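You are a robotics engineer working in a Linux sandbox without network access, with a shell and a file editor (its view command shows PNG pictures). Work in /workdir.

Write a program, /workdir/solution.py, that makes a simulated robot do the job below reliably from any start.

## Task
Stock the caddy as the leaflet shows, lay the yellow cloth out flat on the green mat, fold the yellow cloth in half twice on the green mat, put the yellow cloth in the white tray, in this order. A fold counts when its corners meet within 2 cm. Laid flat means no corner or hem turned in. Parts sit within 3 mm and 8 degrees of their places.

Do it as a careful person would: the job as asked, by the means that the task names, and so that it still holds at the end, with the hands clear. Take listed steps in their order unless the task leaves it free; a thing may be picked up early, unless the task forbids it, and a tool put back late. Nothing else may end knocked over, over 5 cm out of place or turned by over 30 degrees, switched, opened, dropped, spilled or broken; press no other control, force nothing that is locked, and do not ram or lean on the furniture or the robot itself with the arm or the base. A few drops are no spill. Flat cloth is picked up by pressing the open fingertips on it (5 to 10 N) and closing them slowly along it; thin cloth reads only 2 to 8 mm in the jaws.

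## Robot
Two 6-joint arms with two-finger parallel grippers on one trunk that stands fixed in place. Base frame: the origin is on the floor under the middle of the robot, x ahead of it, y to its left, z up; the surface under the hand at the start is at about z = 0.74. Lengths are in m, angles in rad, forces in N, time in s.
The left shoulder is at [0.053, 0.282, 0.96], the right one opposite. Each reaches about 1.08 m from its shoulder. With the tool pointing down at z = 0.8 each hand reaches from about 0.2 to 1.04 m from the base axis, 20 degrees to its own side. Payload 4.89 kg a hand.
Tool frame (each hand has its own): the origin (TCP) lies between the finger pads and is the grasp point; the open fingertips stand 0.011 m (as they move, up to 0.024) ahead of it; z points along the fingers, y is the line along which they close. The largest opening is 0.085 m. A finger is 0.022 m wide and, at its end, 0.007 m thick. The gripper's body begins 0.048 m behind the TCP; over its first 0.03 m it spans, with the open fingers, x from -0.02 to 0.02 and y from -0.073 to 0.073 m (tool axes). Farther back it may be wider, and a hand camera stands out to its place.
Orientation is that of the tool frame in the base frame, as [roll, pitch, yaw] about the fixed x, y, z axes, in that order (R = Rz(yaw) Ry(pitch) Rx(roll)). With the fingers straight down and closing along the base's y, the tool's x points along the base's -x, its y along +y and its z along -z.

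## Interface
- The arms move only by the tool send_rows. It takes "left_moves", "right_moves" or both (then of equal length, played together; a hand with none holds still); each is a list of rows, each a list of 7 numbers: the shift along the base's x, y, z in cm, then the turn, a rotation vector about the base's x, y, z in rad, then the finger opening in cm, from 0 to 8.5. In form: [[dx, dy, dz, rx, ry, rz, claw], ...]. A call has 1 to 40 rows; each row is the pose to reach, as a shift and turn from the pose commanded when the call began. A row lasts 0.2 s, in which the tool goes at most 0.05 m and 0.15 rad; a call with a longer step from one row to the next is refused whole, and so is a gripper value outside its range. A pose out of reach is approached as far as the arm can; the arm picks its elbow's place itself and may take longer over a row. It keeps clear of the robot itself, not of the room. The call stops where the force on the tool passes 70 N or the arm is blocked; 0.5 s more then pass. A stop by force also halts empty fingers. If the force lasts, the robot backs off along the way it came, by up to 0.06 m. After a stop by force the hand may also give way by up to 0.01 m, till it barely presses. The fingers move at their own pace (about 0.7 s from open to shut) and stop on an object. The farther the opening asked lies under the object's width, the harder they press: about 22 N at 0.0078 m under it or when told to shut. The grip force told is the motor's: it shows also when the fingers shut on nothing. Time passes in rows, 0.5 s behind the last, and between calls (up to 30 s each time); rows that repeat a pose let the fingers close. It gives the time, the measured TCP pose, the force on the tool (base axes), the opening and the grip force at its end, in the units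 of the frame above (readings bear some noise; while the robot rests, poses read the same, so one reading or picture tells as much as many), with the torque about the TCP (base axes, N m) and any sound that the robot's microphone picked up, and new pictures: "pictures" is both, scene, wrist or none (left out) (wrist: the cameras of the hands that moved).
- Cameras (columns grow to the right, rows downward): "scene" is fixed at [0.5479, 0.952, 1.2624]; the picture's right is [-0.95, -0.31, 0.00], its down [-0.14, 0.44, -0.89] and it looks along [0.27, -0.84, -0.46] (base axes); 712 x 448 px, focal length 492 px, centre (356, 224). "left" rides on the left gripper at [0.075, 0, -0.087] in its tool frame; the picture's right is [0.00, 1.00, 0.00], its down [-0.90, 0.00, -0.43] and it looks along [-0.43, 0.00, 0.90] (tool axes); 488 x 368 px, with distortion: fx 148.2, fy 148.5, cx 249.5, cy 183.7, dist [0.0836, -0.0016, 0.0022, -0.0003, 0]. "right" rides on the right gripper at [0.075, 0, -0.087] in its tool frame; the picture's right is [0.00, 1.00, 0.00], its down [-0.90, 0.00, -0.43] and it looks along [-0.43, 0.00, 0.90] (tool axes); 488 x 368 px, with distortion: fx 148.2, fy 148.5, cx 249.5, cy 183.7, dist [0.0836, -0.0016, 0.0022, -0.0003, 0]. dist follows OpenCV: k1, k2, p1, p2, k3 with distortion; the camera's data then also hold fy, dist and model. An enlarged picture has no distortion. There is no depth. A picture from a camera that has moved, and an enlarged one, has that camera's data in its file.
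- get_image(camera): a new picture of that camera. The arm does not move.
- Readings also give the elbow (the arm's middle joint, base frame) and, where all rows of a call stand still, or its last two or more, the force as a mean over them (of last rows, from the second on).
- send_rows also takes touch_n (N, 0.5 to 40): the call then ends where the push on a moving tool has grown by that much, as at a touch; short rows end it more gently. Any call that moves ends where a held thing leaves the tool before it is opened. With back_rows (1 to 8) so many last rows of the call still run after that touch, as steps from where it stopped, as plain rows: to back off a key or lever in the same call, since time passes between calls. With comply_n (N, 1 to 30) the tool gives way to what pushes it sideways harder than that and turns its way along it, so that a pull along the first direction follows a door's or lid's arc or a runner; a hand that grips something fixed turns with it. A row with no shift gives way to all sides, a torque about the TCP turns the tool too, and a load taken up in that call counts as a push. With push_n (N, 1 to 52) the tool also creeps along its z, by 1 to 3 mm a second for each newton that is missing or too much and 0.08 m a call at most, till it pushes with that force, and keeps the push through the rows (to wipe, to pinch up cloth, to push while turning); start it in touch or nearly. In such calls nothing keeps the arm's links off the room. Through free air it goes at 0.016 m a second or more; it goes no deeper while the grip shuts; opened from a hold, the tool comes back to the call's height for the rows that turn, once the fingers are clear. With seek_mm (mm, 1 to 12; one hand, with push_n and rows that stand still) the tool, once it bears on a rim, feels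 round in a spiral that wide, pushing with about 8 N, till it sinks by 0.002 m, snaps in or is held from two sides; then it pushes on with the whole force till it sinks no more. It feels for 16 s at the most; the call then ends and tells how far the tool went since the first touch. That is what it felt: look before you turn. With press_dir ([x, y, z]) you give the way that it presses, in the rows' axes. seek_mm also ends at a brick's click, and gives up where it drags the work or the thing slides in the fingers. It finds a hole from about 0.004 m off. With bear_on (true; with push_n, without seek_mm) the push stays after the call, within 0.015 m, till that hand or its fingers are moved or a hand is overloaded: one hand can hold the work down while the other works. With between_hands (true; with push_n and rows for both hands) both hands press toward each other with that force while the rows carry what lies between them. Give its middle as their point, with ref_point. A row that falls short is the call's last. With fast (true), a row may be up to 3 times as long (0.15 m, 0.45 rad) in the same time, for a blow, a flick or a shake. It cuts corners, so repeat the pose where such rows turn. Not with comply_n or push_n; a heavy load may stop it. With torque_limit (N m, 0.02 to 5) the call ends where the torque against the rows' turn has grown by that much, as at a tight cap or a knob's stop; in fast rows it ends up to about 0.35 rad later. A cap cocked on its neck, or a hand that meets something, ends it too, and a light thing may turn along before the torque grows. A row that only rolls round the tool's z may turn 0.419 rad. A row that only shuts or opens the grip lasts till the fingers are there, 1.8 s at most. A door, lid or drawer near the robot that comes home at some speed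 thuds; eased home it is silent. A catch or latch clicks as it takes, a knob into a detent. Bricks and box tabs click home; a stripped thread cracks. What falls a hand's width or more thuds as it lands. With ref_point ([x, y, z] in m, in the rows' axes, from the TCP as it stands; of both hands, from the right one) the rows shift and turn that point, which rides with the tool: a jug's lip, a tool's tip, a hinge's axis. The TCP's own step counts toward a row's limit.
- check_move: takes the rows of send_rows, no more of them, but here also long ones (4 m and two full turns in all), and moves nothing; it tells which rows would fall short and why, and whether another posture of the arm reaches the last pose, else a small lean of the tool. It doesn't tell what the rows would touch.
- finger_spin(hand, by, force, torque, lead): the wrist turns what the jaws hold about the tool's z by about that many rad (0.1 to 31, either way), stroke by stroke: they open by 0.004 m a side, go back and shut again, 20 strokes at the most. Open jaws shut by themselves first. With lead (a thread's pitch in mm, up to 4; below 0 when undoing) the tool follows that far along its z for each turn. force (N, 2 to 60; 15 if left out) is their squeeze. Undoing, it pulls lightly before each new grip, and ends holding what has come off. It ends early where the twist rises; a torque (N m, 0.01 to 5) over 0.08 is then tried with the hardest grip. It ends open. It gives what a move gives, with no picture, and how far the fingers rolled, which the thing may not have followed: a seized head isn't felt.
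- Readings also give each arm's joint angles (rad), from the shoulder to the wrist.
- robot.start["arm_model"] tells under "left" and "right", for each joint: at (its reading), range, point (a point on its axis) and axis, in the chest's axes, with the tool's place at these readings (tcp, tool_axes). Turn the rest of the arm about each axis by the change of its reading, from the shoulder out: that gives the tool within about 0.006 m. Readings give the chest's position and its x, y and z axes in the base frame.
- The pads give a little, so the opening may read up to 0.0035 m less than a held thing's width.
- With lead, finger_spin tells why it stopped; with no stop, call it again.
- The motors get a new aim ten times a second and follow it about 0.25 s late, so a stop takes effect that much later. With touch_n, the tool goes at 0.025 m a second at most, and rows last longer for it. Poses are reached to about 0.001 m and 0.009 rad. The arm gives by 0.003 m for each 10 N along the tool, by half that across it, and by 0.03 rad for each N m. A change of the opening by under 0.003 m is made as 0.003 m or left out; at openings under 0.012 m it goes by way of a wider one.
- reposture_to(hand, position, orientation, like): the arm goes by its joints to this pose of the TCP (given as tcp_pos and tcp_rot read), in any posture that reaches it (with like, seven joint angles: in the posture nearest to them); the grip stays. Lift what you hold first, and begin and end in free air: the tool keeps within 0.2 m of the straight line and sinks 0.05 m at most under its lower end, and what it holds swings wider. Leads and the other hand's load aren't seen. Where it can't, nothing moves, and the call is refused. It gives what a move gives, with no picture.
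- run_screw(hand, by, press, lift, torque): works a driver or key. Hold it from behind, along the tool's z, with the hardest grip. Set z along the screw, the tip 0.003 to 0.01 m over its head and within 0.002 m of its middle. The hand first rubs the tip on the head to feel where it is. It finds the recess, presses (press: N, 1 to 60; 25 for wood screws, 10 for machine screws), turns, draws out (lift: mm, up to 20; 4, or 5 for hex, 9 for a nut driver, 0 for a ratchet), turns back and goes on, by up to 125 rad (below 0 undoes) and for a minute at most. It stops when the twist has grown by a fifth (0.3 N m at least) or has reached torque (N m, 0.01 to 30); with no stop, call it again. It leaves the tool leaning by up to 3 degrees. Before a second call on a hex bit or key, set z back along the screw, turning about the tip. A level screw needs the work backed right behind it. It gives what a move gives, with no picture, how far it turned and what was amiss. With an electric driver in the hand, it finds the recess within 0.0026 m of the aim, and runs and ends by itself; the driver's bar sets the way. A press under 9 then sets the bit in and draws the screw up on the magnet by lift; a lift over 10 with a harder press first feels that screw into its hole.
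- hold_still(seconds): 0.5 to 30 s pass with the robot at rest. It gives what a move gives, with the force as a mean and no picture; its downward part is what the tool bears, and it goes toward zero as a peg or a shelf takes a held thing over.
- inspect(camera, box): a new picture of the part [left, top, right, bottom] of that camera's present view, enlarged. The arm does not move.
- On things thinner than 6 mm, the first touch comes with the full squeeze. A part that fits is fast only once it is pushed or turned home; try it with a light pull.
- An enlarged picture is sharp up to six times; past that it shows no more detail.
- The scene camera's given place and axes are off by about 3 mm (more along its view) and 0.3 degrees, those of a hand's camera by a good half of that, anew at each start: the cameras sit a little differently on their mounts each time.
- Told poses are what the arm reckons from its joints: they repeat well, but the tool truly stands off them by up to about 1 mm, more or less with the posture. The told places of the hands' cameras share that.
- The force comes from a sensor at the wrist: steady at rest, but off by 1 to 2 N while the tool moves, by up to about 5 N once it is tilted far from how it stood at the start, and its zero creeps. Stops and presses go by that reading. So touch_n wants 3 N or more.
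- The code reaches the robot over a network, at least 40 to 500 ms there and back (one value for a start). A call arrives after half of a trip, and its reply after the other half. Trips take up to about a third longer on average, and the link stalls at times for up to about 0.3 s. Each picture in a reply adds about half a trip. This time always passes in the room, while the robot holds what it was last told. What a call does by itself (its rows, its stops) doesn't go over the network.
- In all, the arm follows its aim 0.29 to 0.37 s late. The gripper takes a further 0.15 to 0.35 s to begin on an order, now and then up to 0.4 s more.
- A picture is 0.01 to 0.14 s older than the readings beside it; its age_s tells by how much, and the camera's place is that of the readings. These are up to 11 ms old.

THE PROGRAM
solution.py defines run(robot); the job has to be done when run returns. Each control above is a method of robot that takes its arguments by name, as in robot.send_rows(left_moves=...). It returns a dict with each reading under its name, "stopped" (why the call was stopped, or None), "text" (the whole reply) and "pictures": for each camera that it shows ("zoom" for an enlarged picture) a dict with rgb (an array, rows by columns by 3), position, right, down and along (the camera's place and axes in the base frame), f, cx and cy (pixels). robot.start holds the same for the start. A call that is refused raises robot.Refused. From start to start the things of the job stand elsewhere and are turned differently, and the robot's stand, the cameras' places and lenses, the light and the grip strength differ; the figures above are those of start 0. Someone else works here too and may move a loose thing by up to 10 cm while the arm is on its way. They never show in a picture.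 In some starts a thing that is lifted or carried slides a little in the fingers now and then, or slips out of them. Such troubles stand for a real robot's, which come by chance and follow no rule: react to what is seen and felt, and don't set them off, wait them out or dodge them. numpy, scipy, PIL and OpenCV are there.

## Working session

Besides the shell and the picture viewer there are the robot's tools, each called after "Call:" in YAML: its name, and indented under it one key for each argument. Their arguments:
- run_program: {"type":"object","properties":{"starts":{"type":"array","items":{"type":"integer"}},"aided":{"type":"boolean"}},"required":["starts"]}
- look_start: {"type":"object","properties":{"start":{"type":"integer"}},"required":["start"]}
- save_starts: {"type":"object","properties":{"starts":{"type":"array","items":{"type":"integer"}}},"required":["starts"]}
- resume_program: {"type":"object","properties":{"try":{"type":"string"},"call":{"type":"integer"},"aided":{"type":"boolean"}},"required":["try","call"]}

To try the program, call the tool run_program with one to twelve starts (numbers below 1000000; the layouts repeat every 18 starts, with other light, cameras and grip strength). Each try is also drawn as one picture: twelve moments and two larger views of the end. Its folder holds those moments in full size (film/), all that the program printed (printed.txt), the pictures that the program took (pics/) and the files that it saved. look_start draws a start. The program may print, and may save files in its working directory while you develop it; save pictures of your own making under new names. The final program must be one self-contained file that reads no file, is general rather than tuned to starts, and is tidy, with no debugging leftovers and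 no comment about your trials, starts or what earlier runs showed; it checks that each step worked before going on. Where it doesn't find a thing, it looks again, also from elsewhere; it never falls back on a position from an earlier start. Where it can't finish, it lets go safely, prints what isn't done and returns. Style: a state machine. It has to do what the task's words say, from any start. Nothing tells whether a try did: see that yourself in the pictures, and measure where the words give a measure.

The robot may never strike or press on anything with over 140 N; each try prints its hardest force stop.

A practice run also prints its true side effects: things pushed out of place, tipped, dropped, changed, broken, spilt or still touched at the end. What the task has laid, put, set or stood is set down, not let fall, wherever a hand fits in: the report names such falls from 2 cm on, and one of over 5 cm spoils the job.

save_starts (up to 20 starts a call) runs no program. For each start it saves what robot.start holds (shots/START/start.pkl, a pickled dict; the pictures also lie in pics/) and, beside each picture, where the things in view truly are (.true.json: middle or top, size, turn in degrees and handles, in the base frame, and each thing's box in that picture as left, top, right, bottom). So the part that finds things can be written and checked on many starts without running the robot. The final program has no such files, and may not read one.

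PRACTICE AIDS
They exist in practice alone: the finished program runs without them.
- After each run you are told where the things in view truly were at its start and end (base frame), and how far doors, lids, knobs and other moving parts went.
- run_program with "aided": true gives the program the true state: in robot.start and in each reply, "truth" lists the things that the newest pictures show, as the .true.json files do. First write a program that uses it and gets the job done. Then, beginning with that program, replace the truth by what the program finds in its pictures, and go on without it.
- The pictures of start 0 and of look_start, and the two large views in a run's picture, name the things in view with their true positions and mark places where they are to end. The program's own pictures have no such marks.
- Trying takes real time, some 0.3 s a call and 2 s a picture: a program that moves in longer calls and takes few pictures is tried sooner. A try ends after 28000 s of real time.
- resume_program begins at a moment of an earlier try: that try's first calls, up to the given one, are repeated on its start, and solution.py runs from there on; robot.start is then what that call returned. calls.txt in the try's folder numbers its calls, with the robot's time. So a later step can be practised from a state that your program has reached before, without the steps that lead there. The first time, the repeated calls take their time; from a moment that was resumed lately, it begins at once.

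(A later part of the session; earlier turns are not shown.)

```bash
cd /workdir && cat src/clv.py src/cl5.py
```

```text
SIDE=0.295
MAT_Z=0.742
def cloth_mask(rgb):
    f = rgb.astype(np.float32) + 4
    yellow, red = np.log(f[..., 1] / f[..., 2]), np.log(f[..., 0] / f[..., 1])
    plain = (f[..., 1] > 70) & (yellow < 0.5) & (red > -0.15)
    bench = np.median(yellow[plain]) if plain.sum() > 200 else 0.2
    return ndimage.binary_fill_holes(ndimage.binary_opening((yellow > bench + 0.3) & (red > -0.1) & (red < 0.5) & (f[..., 1] > 25), iterations=1))

def resample(outline, step=0.001):
    closed = ndimage.gaussian_filter1d(outline, 1.0, axis=0, mode="wrap")
    closed = np.vstack([closed, closed[:1]])
    run = np.r_[0, np.cumsum(np.linalg.norm(np.diff(closed, axis=0), axis=1))]
    marks = np.arange(0, run[-1], step)
    points = np.stack([np.interp(marks, run, closed[:, k]) for k in (0, 1)], 1)
    area = np.sum(points[:, 0] * np.roll(points[:, 1], -1) - points[:, 1] * np.roll(points[:, 0], -1))
    return points if area > 0 else points[::-1]

def fit_line(points):
    middle = points.mean(0)
    direction = np.linalg.svd(points - middle, full_matrices=False)[2][0]
    direction *= np.sign(direction @ (points[-1] - points[0]))
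    return middle, direction, float(np.sqrt(np.mean(((points - middle) @ across(direction)) ** 2)))

class Corner:
    def __init__(self, outline, index):
        self.index = index
        (p, a, ra), (q, b, rb) = (fit_line(outline[(index + s * np.arange(5, 32)) % len(outline)]) for s in (1, -1))
        self.hems = a, b
        self.angle = math.acos(np.clip(a @ b, -1, 1))
        self.inward = unit(a + b)
        sine = a @ across(b)
        self.tip = p + a * ((q - p) @ across(b)) / sine if abs(sine) > 0.3 else outline[index]
        self.blunt = float(np.linalg.norm(outline - self.tip, axis=1).min())
        self.flaw = abs(self.angle - math.pi / 2) / 0.15 + self.blunt / 0.0015 + (ra + rb) / 0.0006
    def __repr__(s): return f"C({s.tip.round(3)} a{math.degrees(s.angle):.0f} b{s.blunt*1000:.1f} f{s.flaw:.1f})"

def find_corners(outline):
    ahead, behind = np.roll(outline, -15, 0) - outline, np.roll(outline, 15, 0) - outline
    angle = np.arctan2(ahead[:, 0] * behind[:, 1] - ahead[:, 1] * behind[:, 0], (ahead * behind).sum(1)) % (2 * math.pi)
    peaks = (angle == ndimage.minimum_filter1d(angle, 31, mode="wrap")) & (angle < 2.4)
    return [Corner(outline, i) for i in np.flatnonzero(peaks)]

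def ctruth(g):
    c=true_thing(g,'yellow cloth')
    if c: log('   cloth',c['own_corners'],c['lies_open'],c['top_z'])
    return c

OVERHANG = 0.025
OTHER = {"left": "right", "right": "left"}
QUARTER = math.pi / 2


def straight_run(outline, index, way):
    """How far the outline runs straight from a corner, in mm."""
    count = 30
    while count < 300 and fit_line(outline[(index + way * np.arange(5, count + 5)) % len(outline)])[2] < 0.0015:
        count += 5
    return count


class Cloth:
    def __init__(self, rig, mat, edge):
        self.rig, self.mat, self.edge = rig, mat, edge
        self.yaw = {h: 0.0 for h in HANDS}
        self.span = 0.0

    def tip(self, hand):
        return self.rig.pos(hand) + TIP * self.rig.rot(hand)[:, 2]

    def by_tip(self, hand, tip, rot, opening=None):
        outward = (tip - self.rig.shoulder[hand])[:2]
        for angle in np.arange(0, 1.0, 0.02):
            tilted = leaned(rot, outward, angle)
            if self.rig.reaches(hand, tip - TIP * tilted[:, 2], tilted):
                return tip - TIP * tilted[:, 2], tilted, opening
        log('UNREACHED', hand, tip, rot[:, 2], self.rig.joints(hand, tip - TIP * rot[:, 2], rot))
        return tip - TIP * rot[:, 2], rot, opening

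    def go(self, **ways):
        options = {k: ways.pop(k) for k in list(ways) if k not in HANDS}
        stop = self.rig.move(**{h: [self.by_tip(h, *w) for w in way] for h, way in ways.items()}, **options)
        if stop:
            raise Failure(stop)

    def park(self, hand):
        return vec(0.55, SIDES[hand] * 0.33, 1.0), tool(), OPEN

    def look(self, hand, low, high, tag, tip, pitch=0.2):
        self.go(**{hand: [(tip, tool(0, pitch), OPEN)]})
        chart = Chart(self.rig.zoom(hand, box_points(low, high, MAT_Z), tag), low, high, 0.743)
        self.truth = ctruth(self.rig)
        return resample(chart.outline(cloth_mask(chart.rgb)))

    def close(self, hand, tag):
        t = self.tip(hand)
        self.rig.zoom(hand, box_points(t[:2] - 0.04, t[:2] + 0.04, t[2] - 0.03, t[2] + 0.03), tag); ctruth(self.rig)

    def side(self, tag):
        t = (self.tip('left') + self.tip('right')) / 2
        self.rig.zoom('scene', box_points((t[0] - 0.2, self.mat[1] - 0.2), (t[0] + 0.2, self.mat[1] + 0.2), 0.72, t[2] + 0.03), tag); ctruth(self.rig)

    def slide(self, shift, force, opening=0.02, pitch=0.0, **spots):
        rig = self.rig
        self.go(**{h: [(at(p, 0.80), tool(0, pitch), opening), (at(p, 0.75), tool(0, pitch))] for h, p in spots.items()})
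        press = dict(push_n=force, press_dir=[0, 0, -1])
        rig.move(**{h: [(None, None, None)] * 5 + [(rig.pos(h) + at(shift, 0), None, None)] for h in spots}, step=0.008, hold=1, **press)
        rig.move(**{h: [(rig.pos(h) + 0.05 * UP, None, None)] for h in spots})

    def take_overhang(self, hand, y, yaw):
        rig = self.rig
        lean = 1.1
        ahead, above = vec(math.sin(lean), 0, -math.cos(lean)), vec(math.cos(lean), 0, math.sin(lean))
        def move(*marks, **options):
            way = [(vec(self.edge - gap, y, z) + above * opening / 2 - ahead * fingertip(opening), leaned(tool(yaw), (1, 0), lean), opening) for gap, z, opening in marks]
            if rig.move(**{hand: way}, **options): raise Failure('stopped')
        self.go(**{hand: [(vec(self.edge - 0.06, y, 0.82), leaned(tool(yaw), (1, 0), 0.7), 0.06)]})
        move((0.05, 0.75, 0.06), (0.045, 0.705, 0.06), (0.007, 0.705, 0.06))
        move((0.007, 0.740, 0.055), step=0.012, hold=1)
        move((0.007, 0.741, 0.03), (0.007, 0.741, 0.012), (0.007, 0.741, 0.0), hold=2)
        self.close(hand, 'grip')
        move((0.003, 0.78, 0.0))
        self.yaw[hand] = yaw
        log('EDGE', hand, rig.width(hand))
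        if rig.width(hand) < 0.0008: raise Failure('missed edge')

    def pinch(self, opening=0.048, force=8, tilt=0.0, **spots):
        rig = self.rig
        poses = {}
        for h, (point, yaw) in spots.items():
            sign = np.sign(heading(yaw) @ (point - rig.shoulder[h][:2])) if not tilt else 1
            for pitch in np.arange(tilt, 0.7, 0.03):
                rot = tool(yaw, sign * pitch)
                pos = at(point + sign * heading(yaw) * min(0.006, 0.04 * pitch), MAT_Z + 0.001 + 0.011 * math.sin(pitch)) - TIP * rot[:, 2]
                if rig.reaches(h, pos + 0.03 * UP, rot): break
            else: raise Failure('out of reach')
            poses[h] = pos, rot
            self.yaw[h] = yaw
        rig.move(**{h: [(p + 0.07 * UP, rig.within_reach(h, p + 0.07 * UP, r), opening), (p + 0.03 * UP, r, None), (p + 0.008 * UP, r, None)] for h, (p, r) in poses.items()})
        press = dict(push_n=force, press_dir=[0, 0, -1])
        def go(ws, **k): rig.move(**{h: [(None, None, w) for w in ws] for h in poses}, **press, **k)
        go([opening] * 5)
        for f in (0.6, 0.3, 0): go([opening * f] * 2, grip_step=0.009)
        self.go(**{h: [(self.tip(h) + 0.025 * UP, rig.rot(h))] for h in poses}, step=0.013)
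        log('PINCH', {h: rig.width(h) for h in poses})
        if any(rig.width(h) < 0.0008 for h in poses): raise Failure('missed pinch')

    def pair(self, *marks, turned=0.0, inward=0.35, **options):
        """Carries both hands; each mark is (middle, height over the mat, lean)."""
        spin = turn(turned * UP)
        self.go(**{h: [(at(middle, MAT_Z + z) + spin @ vec(0, s * self.span / 2, 0),
                        spin @ leaned(leaned(tool(self.yaw[h]), (0, -s), inward), (1, 0), lean)) for middle, z, lean in marks]
                   for h, s in SIDES.items()}, **options)

    def stretch(self, mark, limit, pull=1.5, **pose):
        rig = self.rig
        def tension():
            self.pair(mark, hold=2, **pose)
            return (rig.force('right') - rig.force('left')) @ unit(self.tip('left') - self.tip('right')) / 2
        slack = tension()
        while self.span < limit:
            self.span += 0.007
            now = tension() - slack; log('pull', self.span, now)
            if now > pull: break

    def release(self, hands, opening=0.02):
        rig = self.rig
        rig.move(**{h: [(None, None, opening)] for h in hands}, hold=1)
        self.go(**{h: [(self.tip(h) - 0.035 * rig.rot(h)[:, 2] * vec(1, 1, 0.5) + lift * UP, rig.rot(h)) for lift in (0, 0.07)] for h in hands})

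    def pinch_hem(self, low, high):
        middle = (vec(*low) + vec(*high)) / 2
        o = self.look('right', low, high, 'heap', at(middle - vec(0.05, 0), 1.0))
        cs = find_corners(o); log(cs)
        c = min(cs, key=lambda c: c.flaw)
        runs = {way: straight_run(o, c.index, way) for way in (1, -1)}
        way = max(runs, key=runs.get)
        d = int(np.clip(runs[way] - 15, 58, 80))
        point, along, _ = fit_line(o[(c.index + way * np.arange(d - 24, d + 25)) % len(o)])
        log('HEM', runs, d)
        self.pinch(right=(point + way * across(along) * 0.013, wrap(bearing(along) - QUARTER, math.pi)))

    def draw_to_edge(self, holder, y, tag):
        """Pulls the cloth until its trailing corner just overhangs the table's edge."""
        hand, rig = OTHER[holder], self.rig
        for _ in range(5):
            o = self.look(hand, (self.edge - 0.15, y - 0.2), (self.edge + 0.25, y + 0.2), tag, vec(self.edge - 0.09, y + SIDES[hand] * 0.02, 0.87), 0.35)
            tip = o[o[:, 0].argmin()]
            excess = self.edge - tip[0] - OVERHANG
            log('overhang', self.edge - tip[0])
            if excess < 0.007: break
            way = unit(self.tip(holder)[:2] - tip)
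            self.go(**{holder: [(self.tip(holder) + at(way * excess / max(way[0], 0.6), 0), rig.rot(holder))]}, step=0.02)
        c = min(find_corners(o), key=lambda c: length(c.tip - tip))
        log('CORNER', c, 'dist', length(c.tip - self.tip(holder)[:2]))
        if excess < -0.011: raise Failure('no overhang')
        c.middle = (o[o[:, 0] < self.edge - 0.006, 1].mean() + tip[1]) / 2
        c.outline = o
        return c

    def first_corner(self):
        y, way = self.mat[1] + 0.03, heading(-0.35)
        spot = vec(self.edge - 0.03, y)
        self.go(right=[(self.tip('right') + 0.3 * UP, tool(self.yaw['right']))])
        best = None
        for attempt, yaw in enumerate((QUARTER, 0.4, -0.7)):
            rot = tool(yaw)
            self.go(right=[(at(spot + 0.06 * way, 1.16), rot), (at(spot, 1.16), rot)], hold=2)
            self.side('hangP')
            self.go(right=[(at(spot, 1.0), rot), (at(spot + 0.2 * way, 0.79), rot), (at(spot + 0.28 * way, 0.77), rot)], step=0.035)
            c = self.draw_to_edge('right', y, 'trailC')
            if abs(c.angle - QUARTER) < 0.4 and c.blunt < 0.005: break
            self.go(left=[self.park('left')], right=[(at(spot + 0.1 * way, 1.12), rot)])
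        self.yaw['right'] = yaw
        line = unit(self.tip('right')[:2] - c.tip)
        opening = [math.atan2(hem @ across(line), hem @ line) for hem in c.hems]
        self.far_wing = max(opening) > -min(opening)
        log('WINGS', opening, self.far_wing)
        self.take_overhang('left', c.middle, QUARTER)

    def second_corner(self):
        left, right = self.tip('left'), self.tip('right')
        self.span = length((left - right)[:2]) - 0.02
        turned = bearing(left - right) - QUARTER
        turned = wrap(turned)
        self.yaw = {'left': 0.0, 'right': wrap(self.yaw['right'] - turned, math.pi)}
        middle = vec(self.edge + 0.08, self.mat[1] - 0.05)
        self.pair(((left + right)[:2] / 2, 0.1, 0), turned=turned, inward=0.3)
        self.pair((middle, 0.29, 0), turned=turned / 2)
        self.stretch((middle, 0.29, 0), 0.40)
        self.side('hangCP')
        depth = SIDE ** 2 / (self.span + 0.035)
        def mark(x, z, lean=0): return vec(self.edge + x, middle[1]), z, lean
        self.pair(mark(-0.03, 0.29), mark(-0.03, depth - 0.07), mark(depth - 0.10, 0.035, -0.2), mark(depth - 0.06, 0.02, -0.3), step=0.035)
        y = self.tip('left')[1] - math.sqrt(SIDE ** 2 - depth ** 2)
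        self.release(['right'], 0.03)
        c = self.draw_to_edge('left', y, 'trailD')
        self.take_overhang('right', c.middle, QUARTER)
        self.yaw['left'] = -QUARTER if self.far_wing else QUARTER

    def lay_out(self):
        rig, mat = self.rig, self.mat
        left, right = self.tip('left'), self.tip('right')
        self.span = min(length((left - right)[:2]), 0.26) - 0.02
        turned = wrap(bearing(left - right) - QUARTER)
        self.go(left=[(left + 0.07 * UP, tool(self.yaw['left'] * 0.4))], right=[(right + vec(0.03, 0, 0.06), leaned(tool(QUARTER), (1, 0), 0.6))])
        self.pair((vec(self.edge + 0.12, mat[1]), 0.2, 0), turned=turned / 2)
        self.stretch((vec(mat[0] - 0.04, mat[1]), 0.33, 0), 0.29)
        self.side('hangCD')
        def mark(x, z, lean): return mat + vec(x, 0), z, lean
        self.pair(mark(0.18, 0.30, 0.35), hold=2)
        self.pair(mark(0.17, 0.275, 0.35), mark(0.02, 0.13, 0.55), mark(-0.09, 0.03, 0.8), mark(-0.137, 0.012, 0.9), step=0.035)
        self.release(HANDS)

    def survey(self, tag):
        mat = self.mat
        self.go(left=[self.park('left')], right=[(vec(mat[0] - 0.11, mat[1] - 0.04, 0.98), tool(0, 0.2), OPEN)])
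        o = self.look('right', (self.edge - 0.05, mat[1] - 0.23), mat + 0.22, tag, vec(mat[0] - 0.11, mat[1] - 0.04, 0.98))
        (cx, cy), (w, h), angle = cv2.minAreaRect((o * 1000).astype(np.float32))
        box = cv2.boxPoints(((cx, cy), (w, h), angle)) / 1000
        area = cv2.contourArea((o * 1000).astype(np.float32))
        log(tag.upper(), 'size', round(w), round(h), 'fill', area / w / h, 'gaps', [round(1000 * np.linalg.norm(o - p, axis=1).min()) for p in box])
        m = box.mean(0)
        return o, {k: max(box, key=lambda p: (p - m) @ vec(*k)).astype(float) for k in ((1, 1), (1, -1), (-1, 1), (-1, -1))}, area / 1e6

    def spine_spots(self, q, yaws):
        middles = {h: (q[1, s] + q[-1, s]) / 2 for h, s in SIDES.items()}
        axis = unit(middles['left'] - middles['right'])
        turned = bearing(axis) - QUARTER
        return {h: (middles[h] - s * axis * 0.013, yaws[h] + turned) for h, s in SIDES.items()}

    def first_fold(self, q):
        mat = self.mat
        self.pinch(**self.spine_spots(q, {'left': -QUARTER, 'right': -QUARTER}))
        self.yaw = {'left': -QUARTER, 'right': -QUARTER}
        left, right = self.tip('left'), self.tip('right')
        self.span = length((left - right)[:2]) - 0.005
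        self.stretch(((left + right)[:2] / 2 - vec(0.02, 0), 0.18, 0), 0.285, inward=0)
        def mark(y, z, lean): return mat + vec(-0.025, y), z, lean
        self.pair(mark(0.0, 0.18, 0), turned=QUARTER / 2, inward=0)
        self.pair(mark(0.13, 0.17, 0.2), turned=QUARTER, inward=0, hold=2)
        self.side('hangF1')
        self.pair(mark(0.12, 0.125, 0.3), mark(0.02, 0.035, 0.6), mark(-0.02, 0.016, 0.7), turned=QUARTER, inward=0, step=0.025)
        self.release(HANDS)

    def second_fold(self, q, variant):
        mat = self.mat
        spots = self.spine_spots(q, {'left': -QUARTER, 'right': QUARTER})
        def mark(x, z, lean): return mat + vec(x, 0), z, lean
        marks = [mark(0.05, 0.125, 0.3), mark(-0.05, 0.04, 0.65), mark(-0.09, 0.02, 0.8)]
        if variant == 'two':
            self.pinch(tilt=0.15, **spots)
            self.yaw = {'left': -QUARTER, 'right': QUARTER}
            left, right = self.tip('left'), self.tip('right')
            self.span = length((left - right)[:2])
            self.pair(((left + right)[:2] / 2, 0.18, 0), mark(0.06, 0.17, 0.2), inward=0.15, hold=2)
            self.side('hangF2')
            self.pair(*marks, inward=0.15, step=0.025)
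            self.release(HANDS)
        else:
            share = {'centre': 0.5, 'spine': 0.15}[variant]
            self.pinch(right=(spots['right'][0] + share * (spots['left'][0] - spots['right'][0]), spots['right'][1]))
            def way(ms): return [(at(p, MAT_Z + z), leaned(tool(QUARTER), (1, 0), lean)) for p, z, lean in ms]
            self.go(right=way([(self.tip('right')[:2], 0.19, 0), mark(0.06, 0.18, 0.2)]), hold=2)
            self.side('hangF2')
            self.go(right=way(marks), step=0.025)
            self.release(['right'])
```

```bash
cd /workdir && cat src/f2.py; echo ------; cat src/exp13.py; echo ------; cat src/exp18.py; echo -----; cat src/exp8.py; echo ----; cat src/res.py; echo ----; cat src/exp20.py; echo; cat tmp/lib.py; cat zr.py; cat zz.py; cat dev.py
```

```text
def rake(self, spot, shift, hand='right'):
    rig=self.rig
    self.go(**{hand:[(at(spot,0.80),tool(0,0.1),0.075),(at(spot,0.748),tool(0,0.1))]})
    start=rig.pos(hand)
    rig.move(**{hand:[(None,None,None)]*6+[(start+at(shift,0),None,None)]},step=0.007,hold=1,push_n=2,press_dir=[0,0,-1])
    self.close(hand,'raked')
    self.go(**{hand:[(self.tip(hand)+vec(0.01,0,0.002),rig.rot(hand)),(self.tip(hand)+vec(0.01,0,0.06),rig.rot(hand))]})
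def take2(self, splay=0.0, lean=1.1, **ys):
    rig=self.rig
    def rot(h,l): return turn(-SIDES[h]*splay*UP)@leaned(tool(self.yaw[h]),(1,0),l)
    def move(*marks,**options):
        ways={}
        for h,y in ys.items():
            r=rot(h,lean); above=r[:,1]*np.sign(r[2,1])
            ways[h]=[(vec(self.edge-gap-0.011*splay,y,z)+above*o/2-r[:,2]*fingertip(o),r,o) for gap,z,o in marks]
        if rig.move(**ways,**options): raise Failure('stopped')
    self.go(**{h:[(vec(self.edge-0.06,y+SIDES[h]*0.03,0.82),rot(h,0.7),0.06)] for h,y in ys.items()})
    move((0.05,0.75,0.06),(0.045,0.705,0.06),(0.007,0.705,0.06))
    move((0.007,0.740,0.055),step=0.012,hold=1)
    move((0.007,0.741,0.03),(0.007,0.741,0.012),(0.007,0.741,0.0),hold=2)
    for h in ys: self.close(h,'grip')
    move((0.003,0.78,0.0))
    log('EDGE',{h:rig.width(h) for h in ys})
------
def to_tray(w,g,tray,depth=0.018,lean=0.8,opening=0.04):
    o,q,area=w.survey('fold2'); gaps(w,'fold2')
    near=(q[-1,1]+q[-1,-1])/2
    rot=leaned(tool(QUARTER),(1,0),lean); above=rot[:,1]*np.sign(rot[2,1])
    def lower(x,z,o): return at(near+vec(x,0),MAT_Z+z+0.007*math.sin(lean))+above*o/2-rot[:,2]*fingertip(o),rot,o
    g.move(right=[lower(-0.03,0.06,opening),lower(-0.02,0.01,opening),lower(-0.012,0.001,opening)],hold=1); w.close('right','k0')
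    g.move(right=[lower(depth,0.001,opening)],step=0.005,hold=1); w.close('right','k1')
    g.move(right=[lower(depth,0.002,0.02),lower(depth,0.003,0.01),lower(depth,0.003,0)],hold=2); w.close('right','k2')
    log('GRIP',g.width('right'))
    t=w.tip('right')
    w.go(right=[(t+vec(0.02,0,0.05),rot),(t+vec(0.09,0,0.17),leaned(tool(QUARTER),(1,0),0.4))],step=0.025,hold=2)
    w.side('hang0')
    def mark(x,z,lean): return at(tray+vec(x,0),0.744+z),leaned(tool(QUARTER),(1,0),lean)
    w.go(right=[mark(0.06,0.19,0.7),mark(0.06,0.15,0.7)],hold=2)
    g.zoom('scene',box_points(tray-0.12,tray+0.12,0.74,0.97),'hang1'); ctruth(g)
    w.go(right=[mark(0.02,0.11,0.7),mark(-0.035,0.04,0.75),mark(-0.06,0.016,0.75)],step=0.015)
    w.close('right','down')
    w.release(['right'],0.025)
    w.look('right',tray-0.13,tray+0.13,'tray',at(tray-vec(0.08,0),0.93)); gaps(w,'tray')
def run(robot):
    g=Rig(resumed(robot)); g.grip={h:0 for h in HANDS}
    mat=vec(0.82,-0.07); tray=vec(0.958,-0.396)
    w=Cloth(g,mat,mat[0]-0.226)
    try:
        w.yaw={'left':-QUARTER,'right':-QUARTER}; w.span=0.2875
        def mark(y,z,lean): return vec(w.edge+0.128,mat[1]+y),z,lean
        w.pair(mark(0.11,0.17,0.2),turned=QUARTER,inward=0,hold=2)
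        w.pair(mark(0.10,0.125,0.3),mark(0.0,0.035,0.6),mark(-0.04,0.016,0.7),turned=QUARTER,inward=0,step=0.025)
        w.release(HANDS)
        o,q,area=w.survey('fold1'); gaps(w,'fold1')
        w.yaw={'left':-QUARTER,'right':QUARTER}
        take2(w,0.15,**{h:q[-1,s][1]-s*0.015 for h,s in SIDES.items()})
        w.span=length(w.tip('left')-w.tip('right')); log('span',w.span)
        y=(w.tip('left')[1]+w.tip('right')[1])/2
        def mark(x,z,lean): return vec(w.edge+x,y),z,lean
        x=(q[1,1][0]+q[1,-1][0])/2-w.edge-0.008
        w.pair(mark(0.03,0.08,0.8),mark(0.10,0.125,0.3),mark(0.17,0.115,-0.1),mark(x-0.04,0.05,-0.15),mark(x-0.012,0.012,-0.1),inward=0.15,step=0.02,hold=1)
        for h in HANDS: w.close(h,'down')
        w.span+=0.0
        w.go(**{h:[(w.tip(h)+vec(0.008,0,0),g.rot(h),0.018)] for h in HANDS},hold=1)
        w.go(**{h:[(w.tip(h)+vec(0.025,0,0),g.rot(h)),(w.tip(h)+vec(0.03,0,0.07),g.rot(h))] for h in HANDS},step=0.01)
        to_tray(w,g,tray)
    except Exception as e:
        import traceback; log(traceback.format_exc()); print(repr(e)[:200])
------
def to_tray(w,g,tray,depth=0.026,pitch=0.0):
    o,q,area=w.survey('fold2'); gaps(w,'fold2')
    d=unit(q[1,1]-q[-1,-1]); yaw=bearing(d); spot=q[-1,-1]+depth*d
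    rot=tool(yaw,pitch)
    def low(z,o): return at(spot,MAT_Z+z+0.011*math.sin(pitch))-rot[:,2]*fingertip(o),rot,o
    g.move(right=[low(0.06,0.08),low(0.002,0.08)],hold=1)
    for o in (0.06,0.04,0.025,0.012,0): g.move(right=[low(0.0015,o)],hold=1)
    g.move(right=[(None,None,0)],hold=1)
    log('GRIP',g.width('right'))
    t=w.tip('right')
    a=0.02+1.5*QUARTER
    def mark(s,z,lean=pitch): return at(tray+s*heading(a),0.744+z),tool(a,lean)
    w.go(right=[(t+at(0.02*heading(-1.9),0.015),tool(yaw+0.3,pitch)),(t+at(0.02*heading(-1.9)+0.05*heading(-1.3),0.02),tool(yaw+0.9,pitch))],step=0.015,swing=0.1); w.side('tow0')
    w.go(right=[mark(0.19,0.035,0.1),mark(0.15,0.045,0.1)],step=0.015)
    def shot(tag): g.zoom('scene',box_points(tray-0.2,tray+0.2,0.74,0.82),tag); ctruth(g)
    shot('tow1')
    w.go(right=[mark(0.06,0.045,0.1)],step=0.015); shot('tow2')
    w.go(right=[mark(-0.01,0.04,0.0)],step=0.015); shot('tow3')
    w.go(right=[mark(-0.06,0.025,0),mark(-0.082,0.008,0)],step=0.015); shot('tow4')
    w.release(['right'],0.05)
    w.look('right',tray-0.13,tray+0.13,'tray',at(tray-vec(0.08,0),0.93)); gaps(w,'tray')
    g.zoom('scene',box_points(tray-0.12,tray+0.12,0.74,0.8),'end')
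def run(robot):
    g=Rig(resumed(robot))
    mat=vec(0.82,-0.07); tray=vec(0.958,-0.396)
    w=Cloth(g,mat,mat[0]-0.226)
    try:
        to_tray(w,g,tray)
    except Exception as e:
        import traceback; log(traceback.format_exc()); print(repr(e)[:200])
-----
def gaps(w,tag):
    c=np.array(w.truth['own_corners']); d=sorted(round(1000*length(c[i]-c[j])) for i in range(4) for j in range(i))
    log('RES',tag,d,w.truth['lies_open']); return d
def run(robot):
    g=Rig(robot)
    key=round(robot.start['right_tcp_pos'][0],4),round(robot.start['right_tcp_pos'][1],4)
    n=KEYS.index(key) if key in KEYS else 0
    g.move(right=[(vec(0.68,-0.2,1.03),tool(0,0.2),OPEN)],left=[(vec(0.55,0.34,1.03),tool(),OPEN)],pictures='wrist'); g.truth=g.last['truth']
    mat=vec(*true_thing(g,'green mat')['top'])[:2]
    w=Cloth(g,mat,mat[0]-0.226)
    try:
        w.pinch_hem((0.55,mat[1]-0.55),(0.98,mat[1]-0.12))
        w.first_corner()
        w.second_corner()
        w.lay_out()
        o,q,area=w.survey('lay1'); gaps(w,'lay')
        if area<0.075: return
        w.first_fold(q)
        o,q,area=w.survey('fold1'); gaps(w,'fold1')
        v=['two','centre','spine'][n%3]
        w.second_fold(q,v)
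        o,q,area=w.survey('fold2'); gaps(w,'fold2 '+v)
    except Exception as e:
        import traceback; log(traceback.format_exc()); print(repr(e)[:200])
----
ARM={'left': {'at': [0.29444, 0.16633, 0.0, 1.68686, 1.85371, 1.5708, 0.29426], 'range': [[-2.96706, 2.96706], [-1.65806, 1.95477], [0.0, 0.0], [0.03491, 2.86234], [-1.15192, 4.76475], [-2.96706, 2.96706], [-3.05433, 3.05433]], 'point': [[0.06, 0.42, 0.0], [0.0199, 0.2879, 0.0], [0.0199, 0.2879, 0.0], [0.1253, 0.3929, 0.4191], [0.4856, 0.2836, 0.3099], [0.4487, 0.1621, 0.3099], [0.5444, 0.133, 0.2099]], 'axis': [[0.0, 0.0, -1.0], [0.2903, 0.9569, 0.0], [0.0, 0.0, 0.0], [0.2903, 0.9569, 0.0], [-0.2903, -0.9569, 0.0], [0.9569, -0.2903, 0.0003], [-0.0003, 0.0001, 1.0]], 'slides': [False, False, False, False, False, False, False], 'tcp': [0.5445, 0.133, 0.0678], 'tool_axes': [[-1.0, 0.0002, -0.0003], [0.0002, 1.0, -0.0001], [0.0003, -0.0001, -1.0]]}, 'right': {'at': [-0.02234, 0.09582, 0.0, 1.85075, 1.94622, 1.57115, -0.02321], 'range': [[-2.96706, 2.96706], [-1.65806, 1.95477], [0.0, 0.0], [0.03491, 2.86234], [-1.15192, 4.76475], [-2.96706, 2.96706], [-3.05433, 3.05433]], 'point': [[0.06, -0.42, 0.0], [0.0631, -0.282, 0.0], [0.0631, -0.282, 0.0], [0.1008, -0.4139, 0.4231], [0.4654, -0.4221, 0.2792], [0.4682, -0.2951, 0.2792], [0.5681, -0.2974, 0.1792]], 'axis': [[0.0, 0.0, 1.0], [0.0224, 0.9998, 0.0], [0.0, 0.0, 0.0], [0.0224, 0.9998, 0.0], [-0.0224, -0.9998, 0.0], [-0.9998, 0.0224, 0.0002], [-0.0002, -0.0003, -1.0]], 'slides': [False, False, False, False, False, False, False], 'tcp': [0.5681, -0.2974, 0.0372], 'tool_axes': [[-1.0, -0.0009, 0.0002], [-0.0009, 1.0, -0.0003], [-0.0002, -0.0003, -1.0]]}}
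def resumed(robot):
    if robot.start.get('time')==0: return robot
    w={h:(0 if robot.start[h+'_grip_width']<0.01 else min(8.5,100*robot.start[h+'_grip_width'])) if h+'_grip_width' in robot.start else 8.5 for h in HANDS}
    r=robot.send_rows(left_moves=[[0,0,0,0,0,0,w['left']]],right_moves=[[0,0,0,0,0,0,w['right']]],pictures='both'); r['arm_model']=ARM
    class R:
        def __getattr__(s,k): return getattr(robot,k)
    rb=R(); rb.start=r
    return rb
def gaps(w,tag):
    c=np.array(w.truth['own_corners']); d=sorted(round(1000*length(c[i]-c[j])) for i in range(4) for j in range(i))
    log('RES',tag,d,w.truth['lies_open']); print(tag,d); return d
----


def run(robot):
    rig = Rig(robot)
    job = Stocking(rig)
    state, fails = job.survey, 0
    while state and fails < 3:
        log("STATE", state.__name__, job.item.name if job.item else "", rig.last["time"])
        try:
            state = state()
        except Failure as why:
            fails += 1
            log("FAIL", state.__name__, why)
            print("FAIL", state.__name__, why)
            rig.zoom("left", box_points(rig.pos("left") - 0.15, rig.pos("left") + 0.15, TABLE_Z), "fail")
            rig.zoom("scene", box_points(rig.pos("left") - 0.2, rig.pos("left") + 0.2, TABLE_Z, 0.9), "failscene")
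            log("TRUTH", true_thing(rig, job.item.name) if job.item else None)
            if state.__name__ == "put":
                rig.move(left=[(None, None, None)], hold=5); rig.zoom("left", box_points(rig.pos("left") - 0.15, rig.pos("left") + 0.15, TABLE_Z), "fail")
                log("TRUTH", true_thing(rig, job.item.name))
                return
            job.rise(OPEN)
            state = job.survey
    print("time", rig.last["time"])

def mk(g,f):
    d=pickle.load(open(f,'rb')); h=d['camera']; v=View(d['pic']).shifted(d['error']); g.last=d['last']; v.truth=d['truth']
    v.clear=np.ones(v.rgb.shape[:2],np.float32)
    for side in (1, -1):
        finger = finger_hull(g.width(h)) * (1.15, side, 1)
        outline = v.pixels(g.pos(h) + finger[finger[:, 2] > -0.06] @ g.rot(h).T)
        cv2.fillConvexPoly(v.clear, cv2.convexHull(np.int32(outline)), 0)
    v.clear = cv2.erode(v.clear, np.ones((7, 7)))
    v.shares={k:x*v.clear for k,x in g.palette[h].shares(v.rgb).items()}; return v
def rig_of(s):
    class R: start=dev.start(s)
    return Rig(R())
# zr.py run width starts tags : one row per start, first/last picture of each tag (tag or tag- for last, tag:n)
import sys,glob,pickle,cv2,numpy as np
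run,W=sys.argv[1],int(sys.argv[2]); rows=[]; H=int(W*0.762)
for s in sys.argv[3].split(','):
    row=[]
    for tag in sys.argv[4].split(','):
        name,_,k=tag.partition(':')
        fs=sorted(glob.glob(f'runs/{run}_start{s}/z*_{name}.pkl')); k=int(k or 0)
        if not -len(fs)<=k<len(fs): row.append(np.zeros((H,W,3),np.uint8)); continue
        f=fs[k]; im=pickle.load(open(f,'rb'))['pic']['rgb'][:,:,::-1].copy()
        if im.shape[1]>500: im=im[:,62:650]
        im=cv2.resize(im,(W,H),interpolation=cv2.INTER_AREA)
        cv2.putText(im,f"{s} {f.split('/')[-1][1:-4]}",(3,14),0,0.45,(0,0,255),1); row.append(im)
    rows.append(np.hstack(row))
n=int(sys.argv[5]) if len(sys.argv)>5 else 1
while len(rows)%n: rows.append(rows[0]*0)
cv2.imwrite('tmp/m.png',np.vstack([np.hstack(rows[i:i+n]) for i in range(0,len(rows),n)]))
# zz.py run cols width starts(comma) tags(comma|all)
import sys,glob,pickle,cv2,numpy as np
from mont import mont
run,cols,W=sys.argv[1],int(sys.argv[2]),int(sys.argv[3]); ims=[]
tags=sys.argv[5].split(',') if len(sys.argv)>5 else None
for s in sys.argv[4].split(','):
    for f in sorted(glob.glob(f'runs/{run}_start{s}/z*.pkl')):
        tag=f.split('/')[-1][5:-4]
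        if tags and tag not in tags: continue
        im=pickle.load(open(f,'rb'))['pic']['rgb'][:,:,::-1].copy()
        if im.shape[1]>500: im=im[:,62:650]
        im=cv2.resize(im,(W,int(W*0.762)),interpolation=cv2.INTER_AREA)
        cv2.putText(im,f"{s} {f.split('/')[-1][1:-4]}",(3,14),0,0.5,(0,0,255),2); ims.append(im)
mont(ims,'tmp/m.png',cols,1.0)
import pickle,glob,json,sys,numpy as np,cv2
from mont import mont
def load(*parts):
    src='\n'.join(open(f'/workdir/src/{p}.py').read() for p in parts).replace('open("log.txt", "w")','open("/dev/null","w")')
    return src
def start(s): return pickle.load(open(f'/workdir/shots/{s}/start.pkl','rb'))
def things(s):
    out={}
    for f in sorted(glob.glob(f'/workdir/shots/{s}/pics/*.true.json')):
        d=json.load(open(f))
        for t in (d if isinstance(d,list) else d['things']): out.setdefault(t['name'],{}).update(t)
    return out
```

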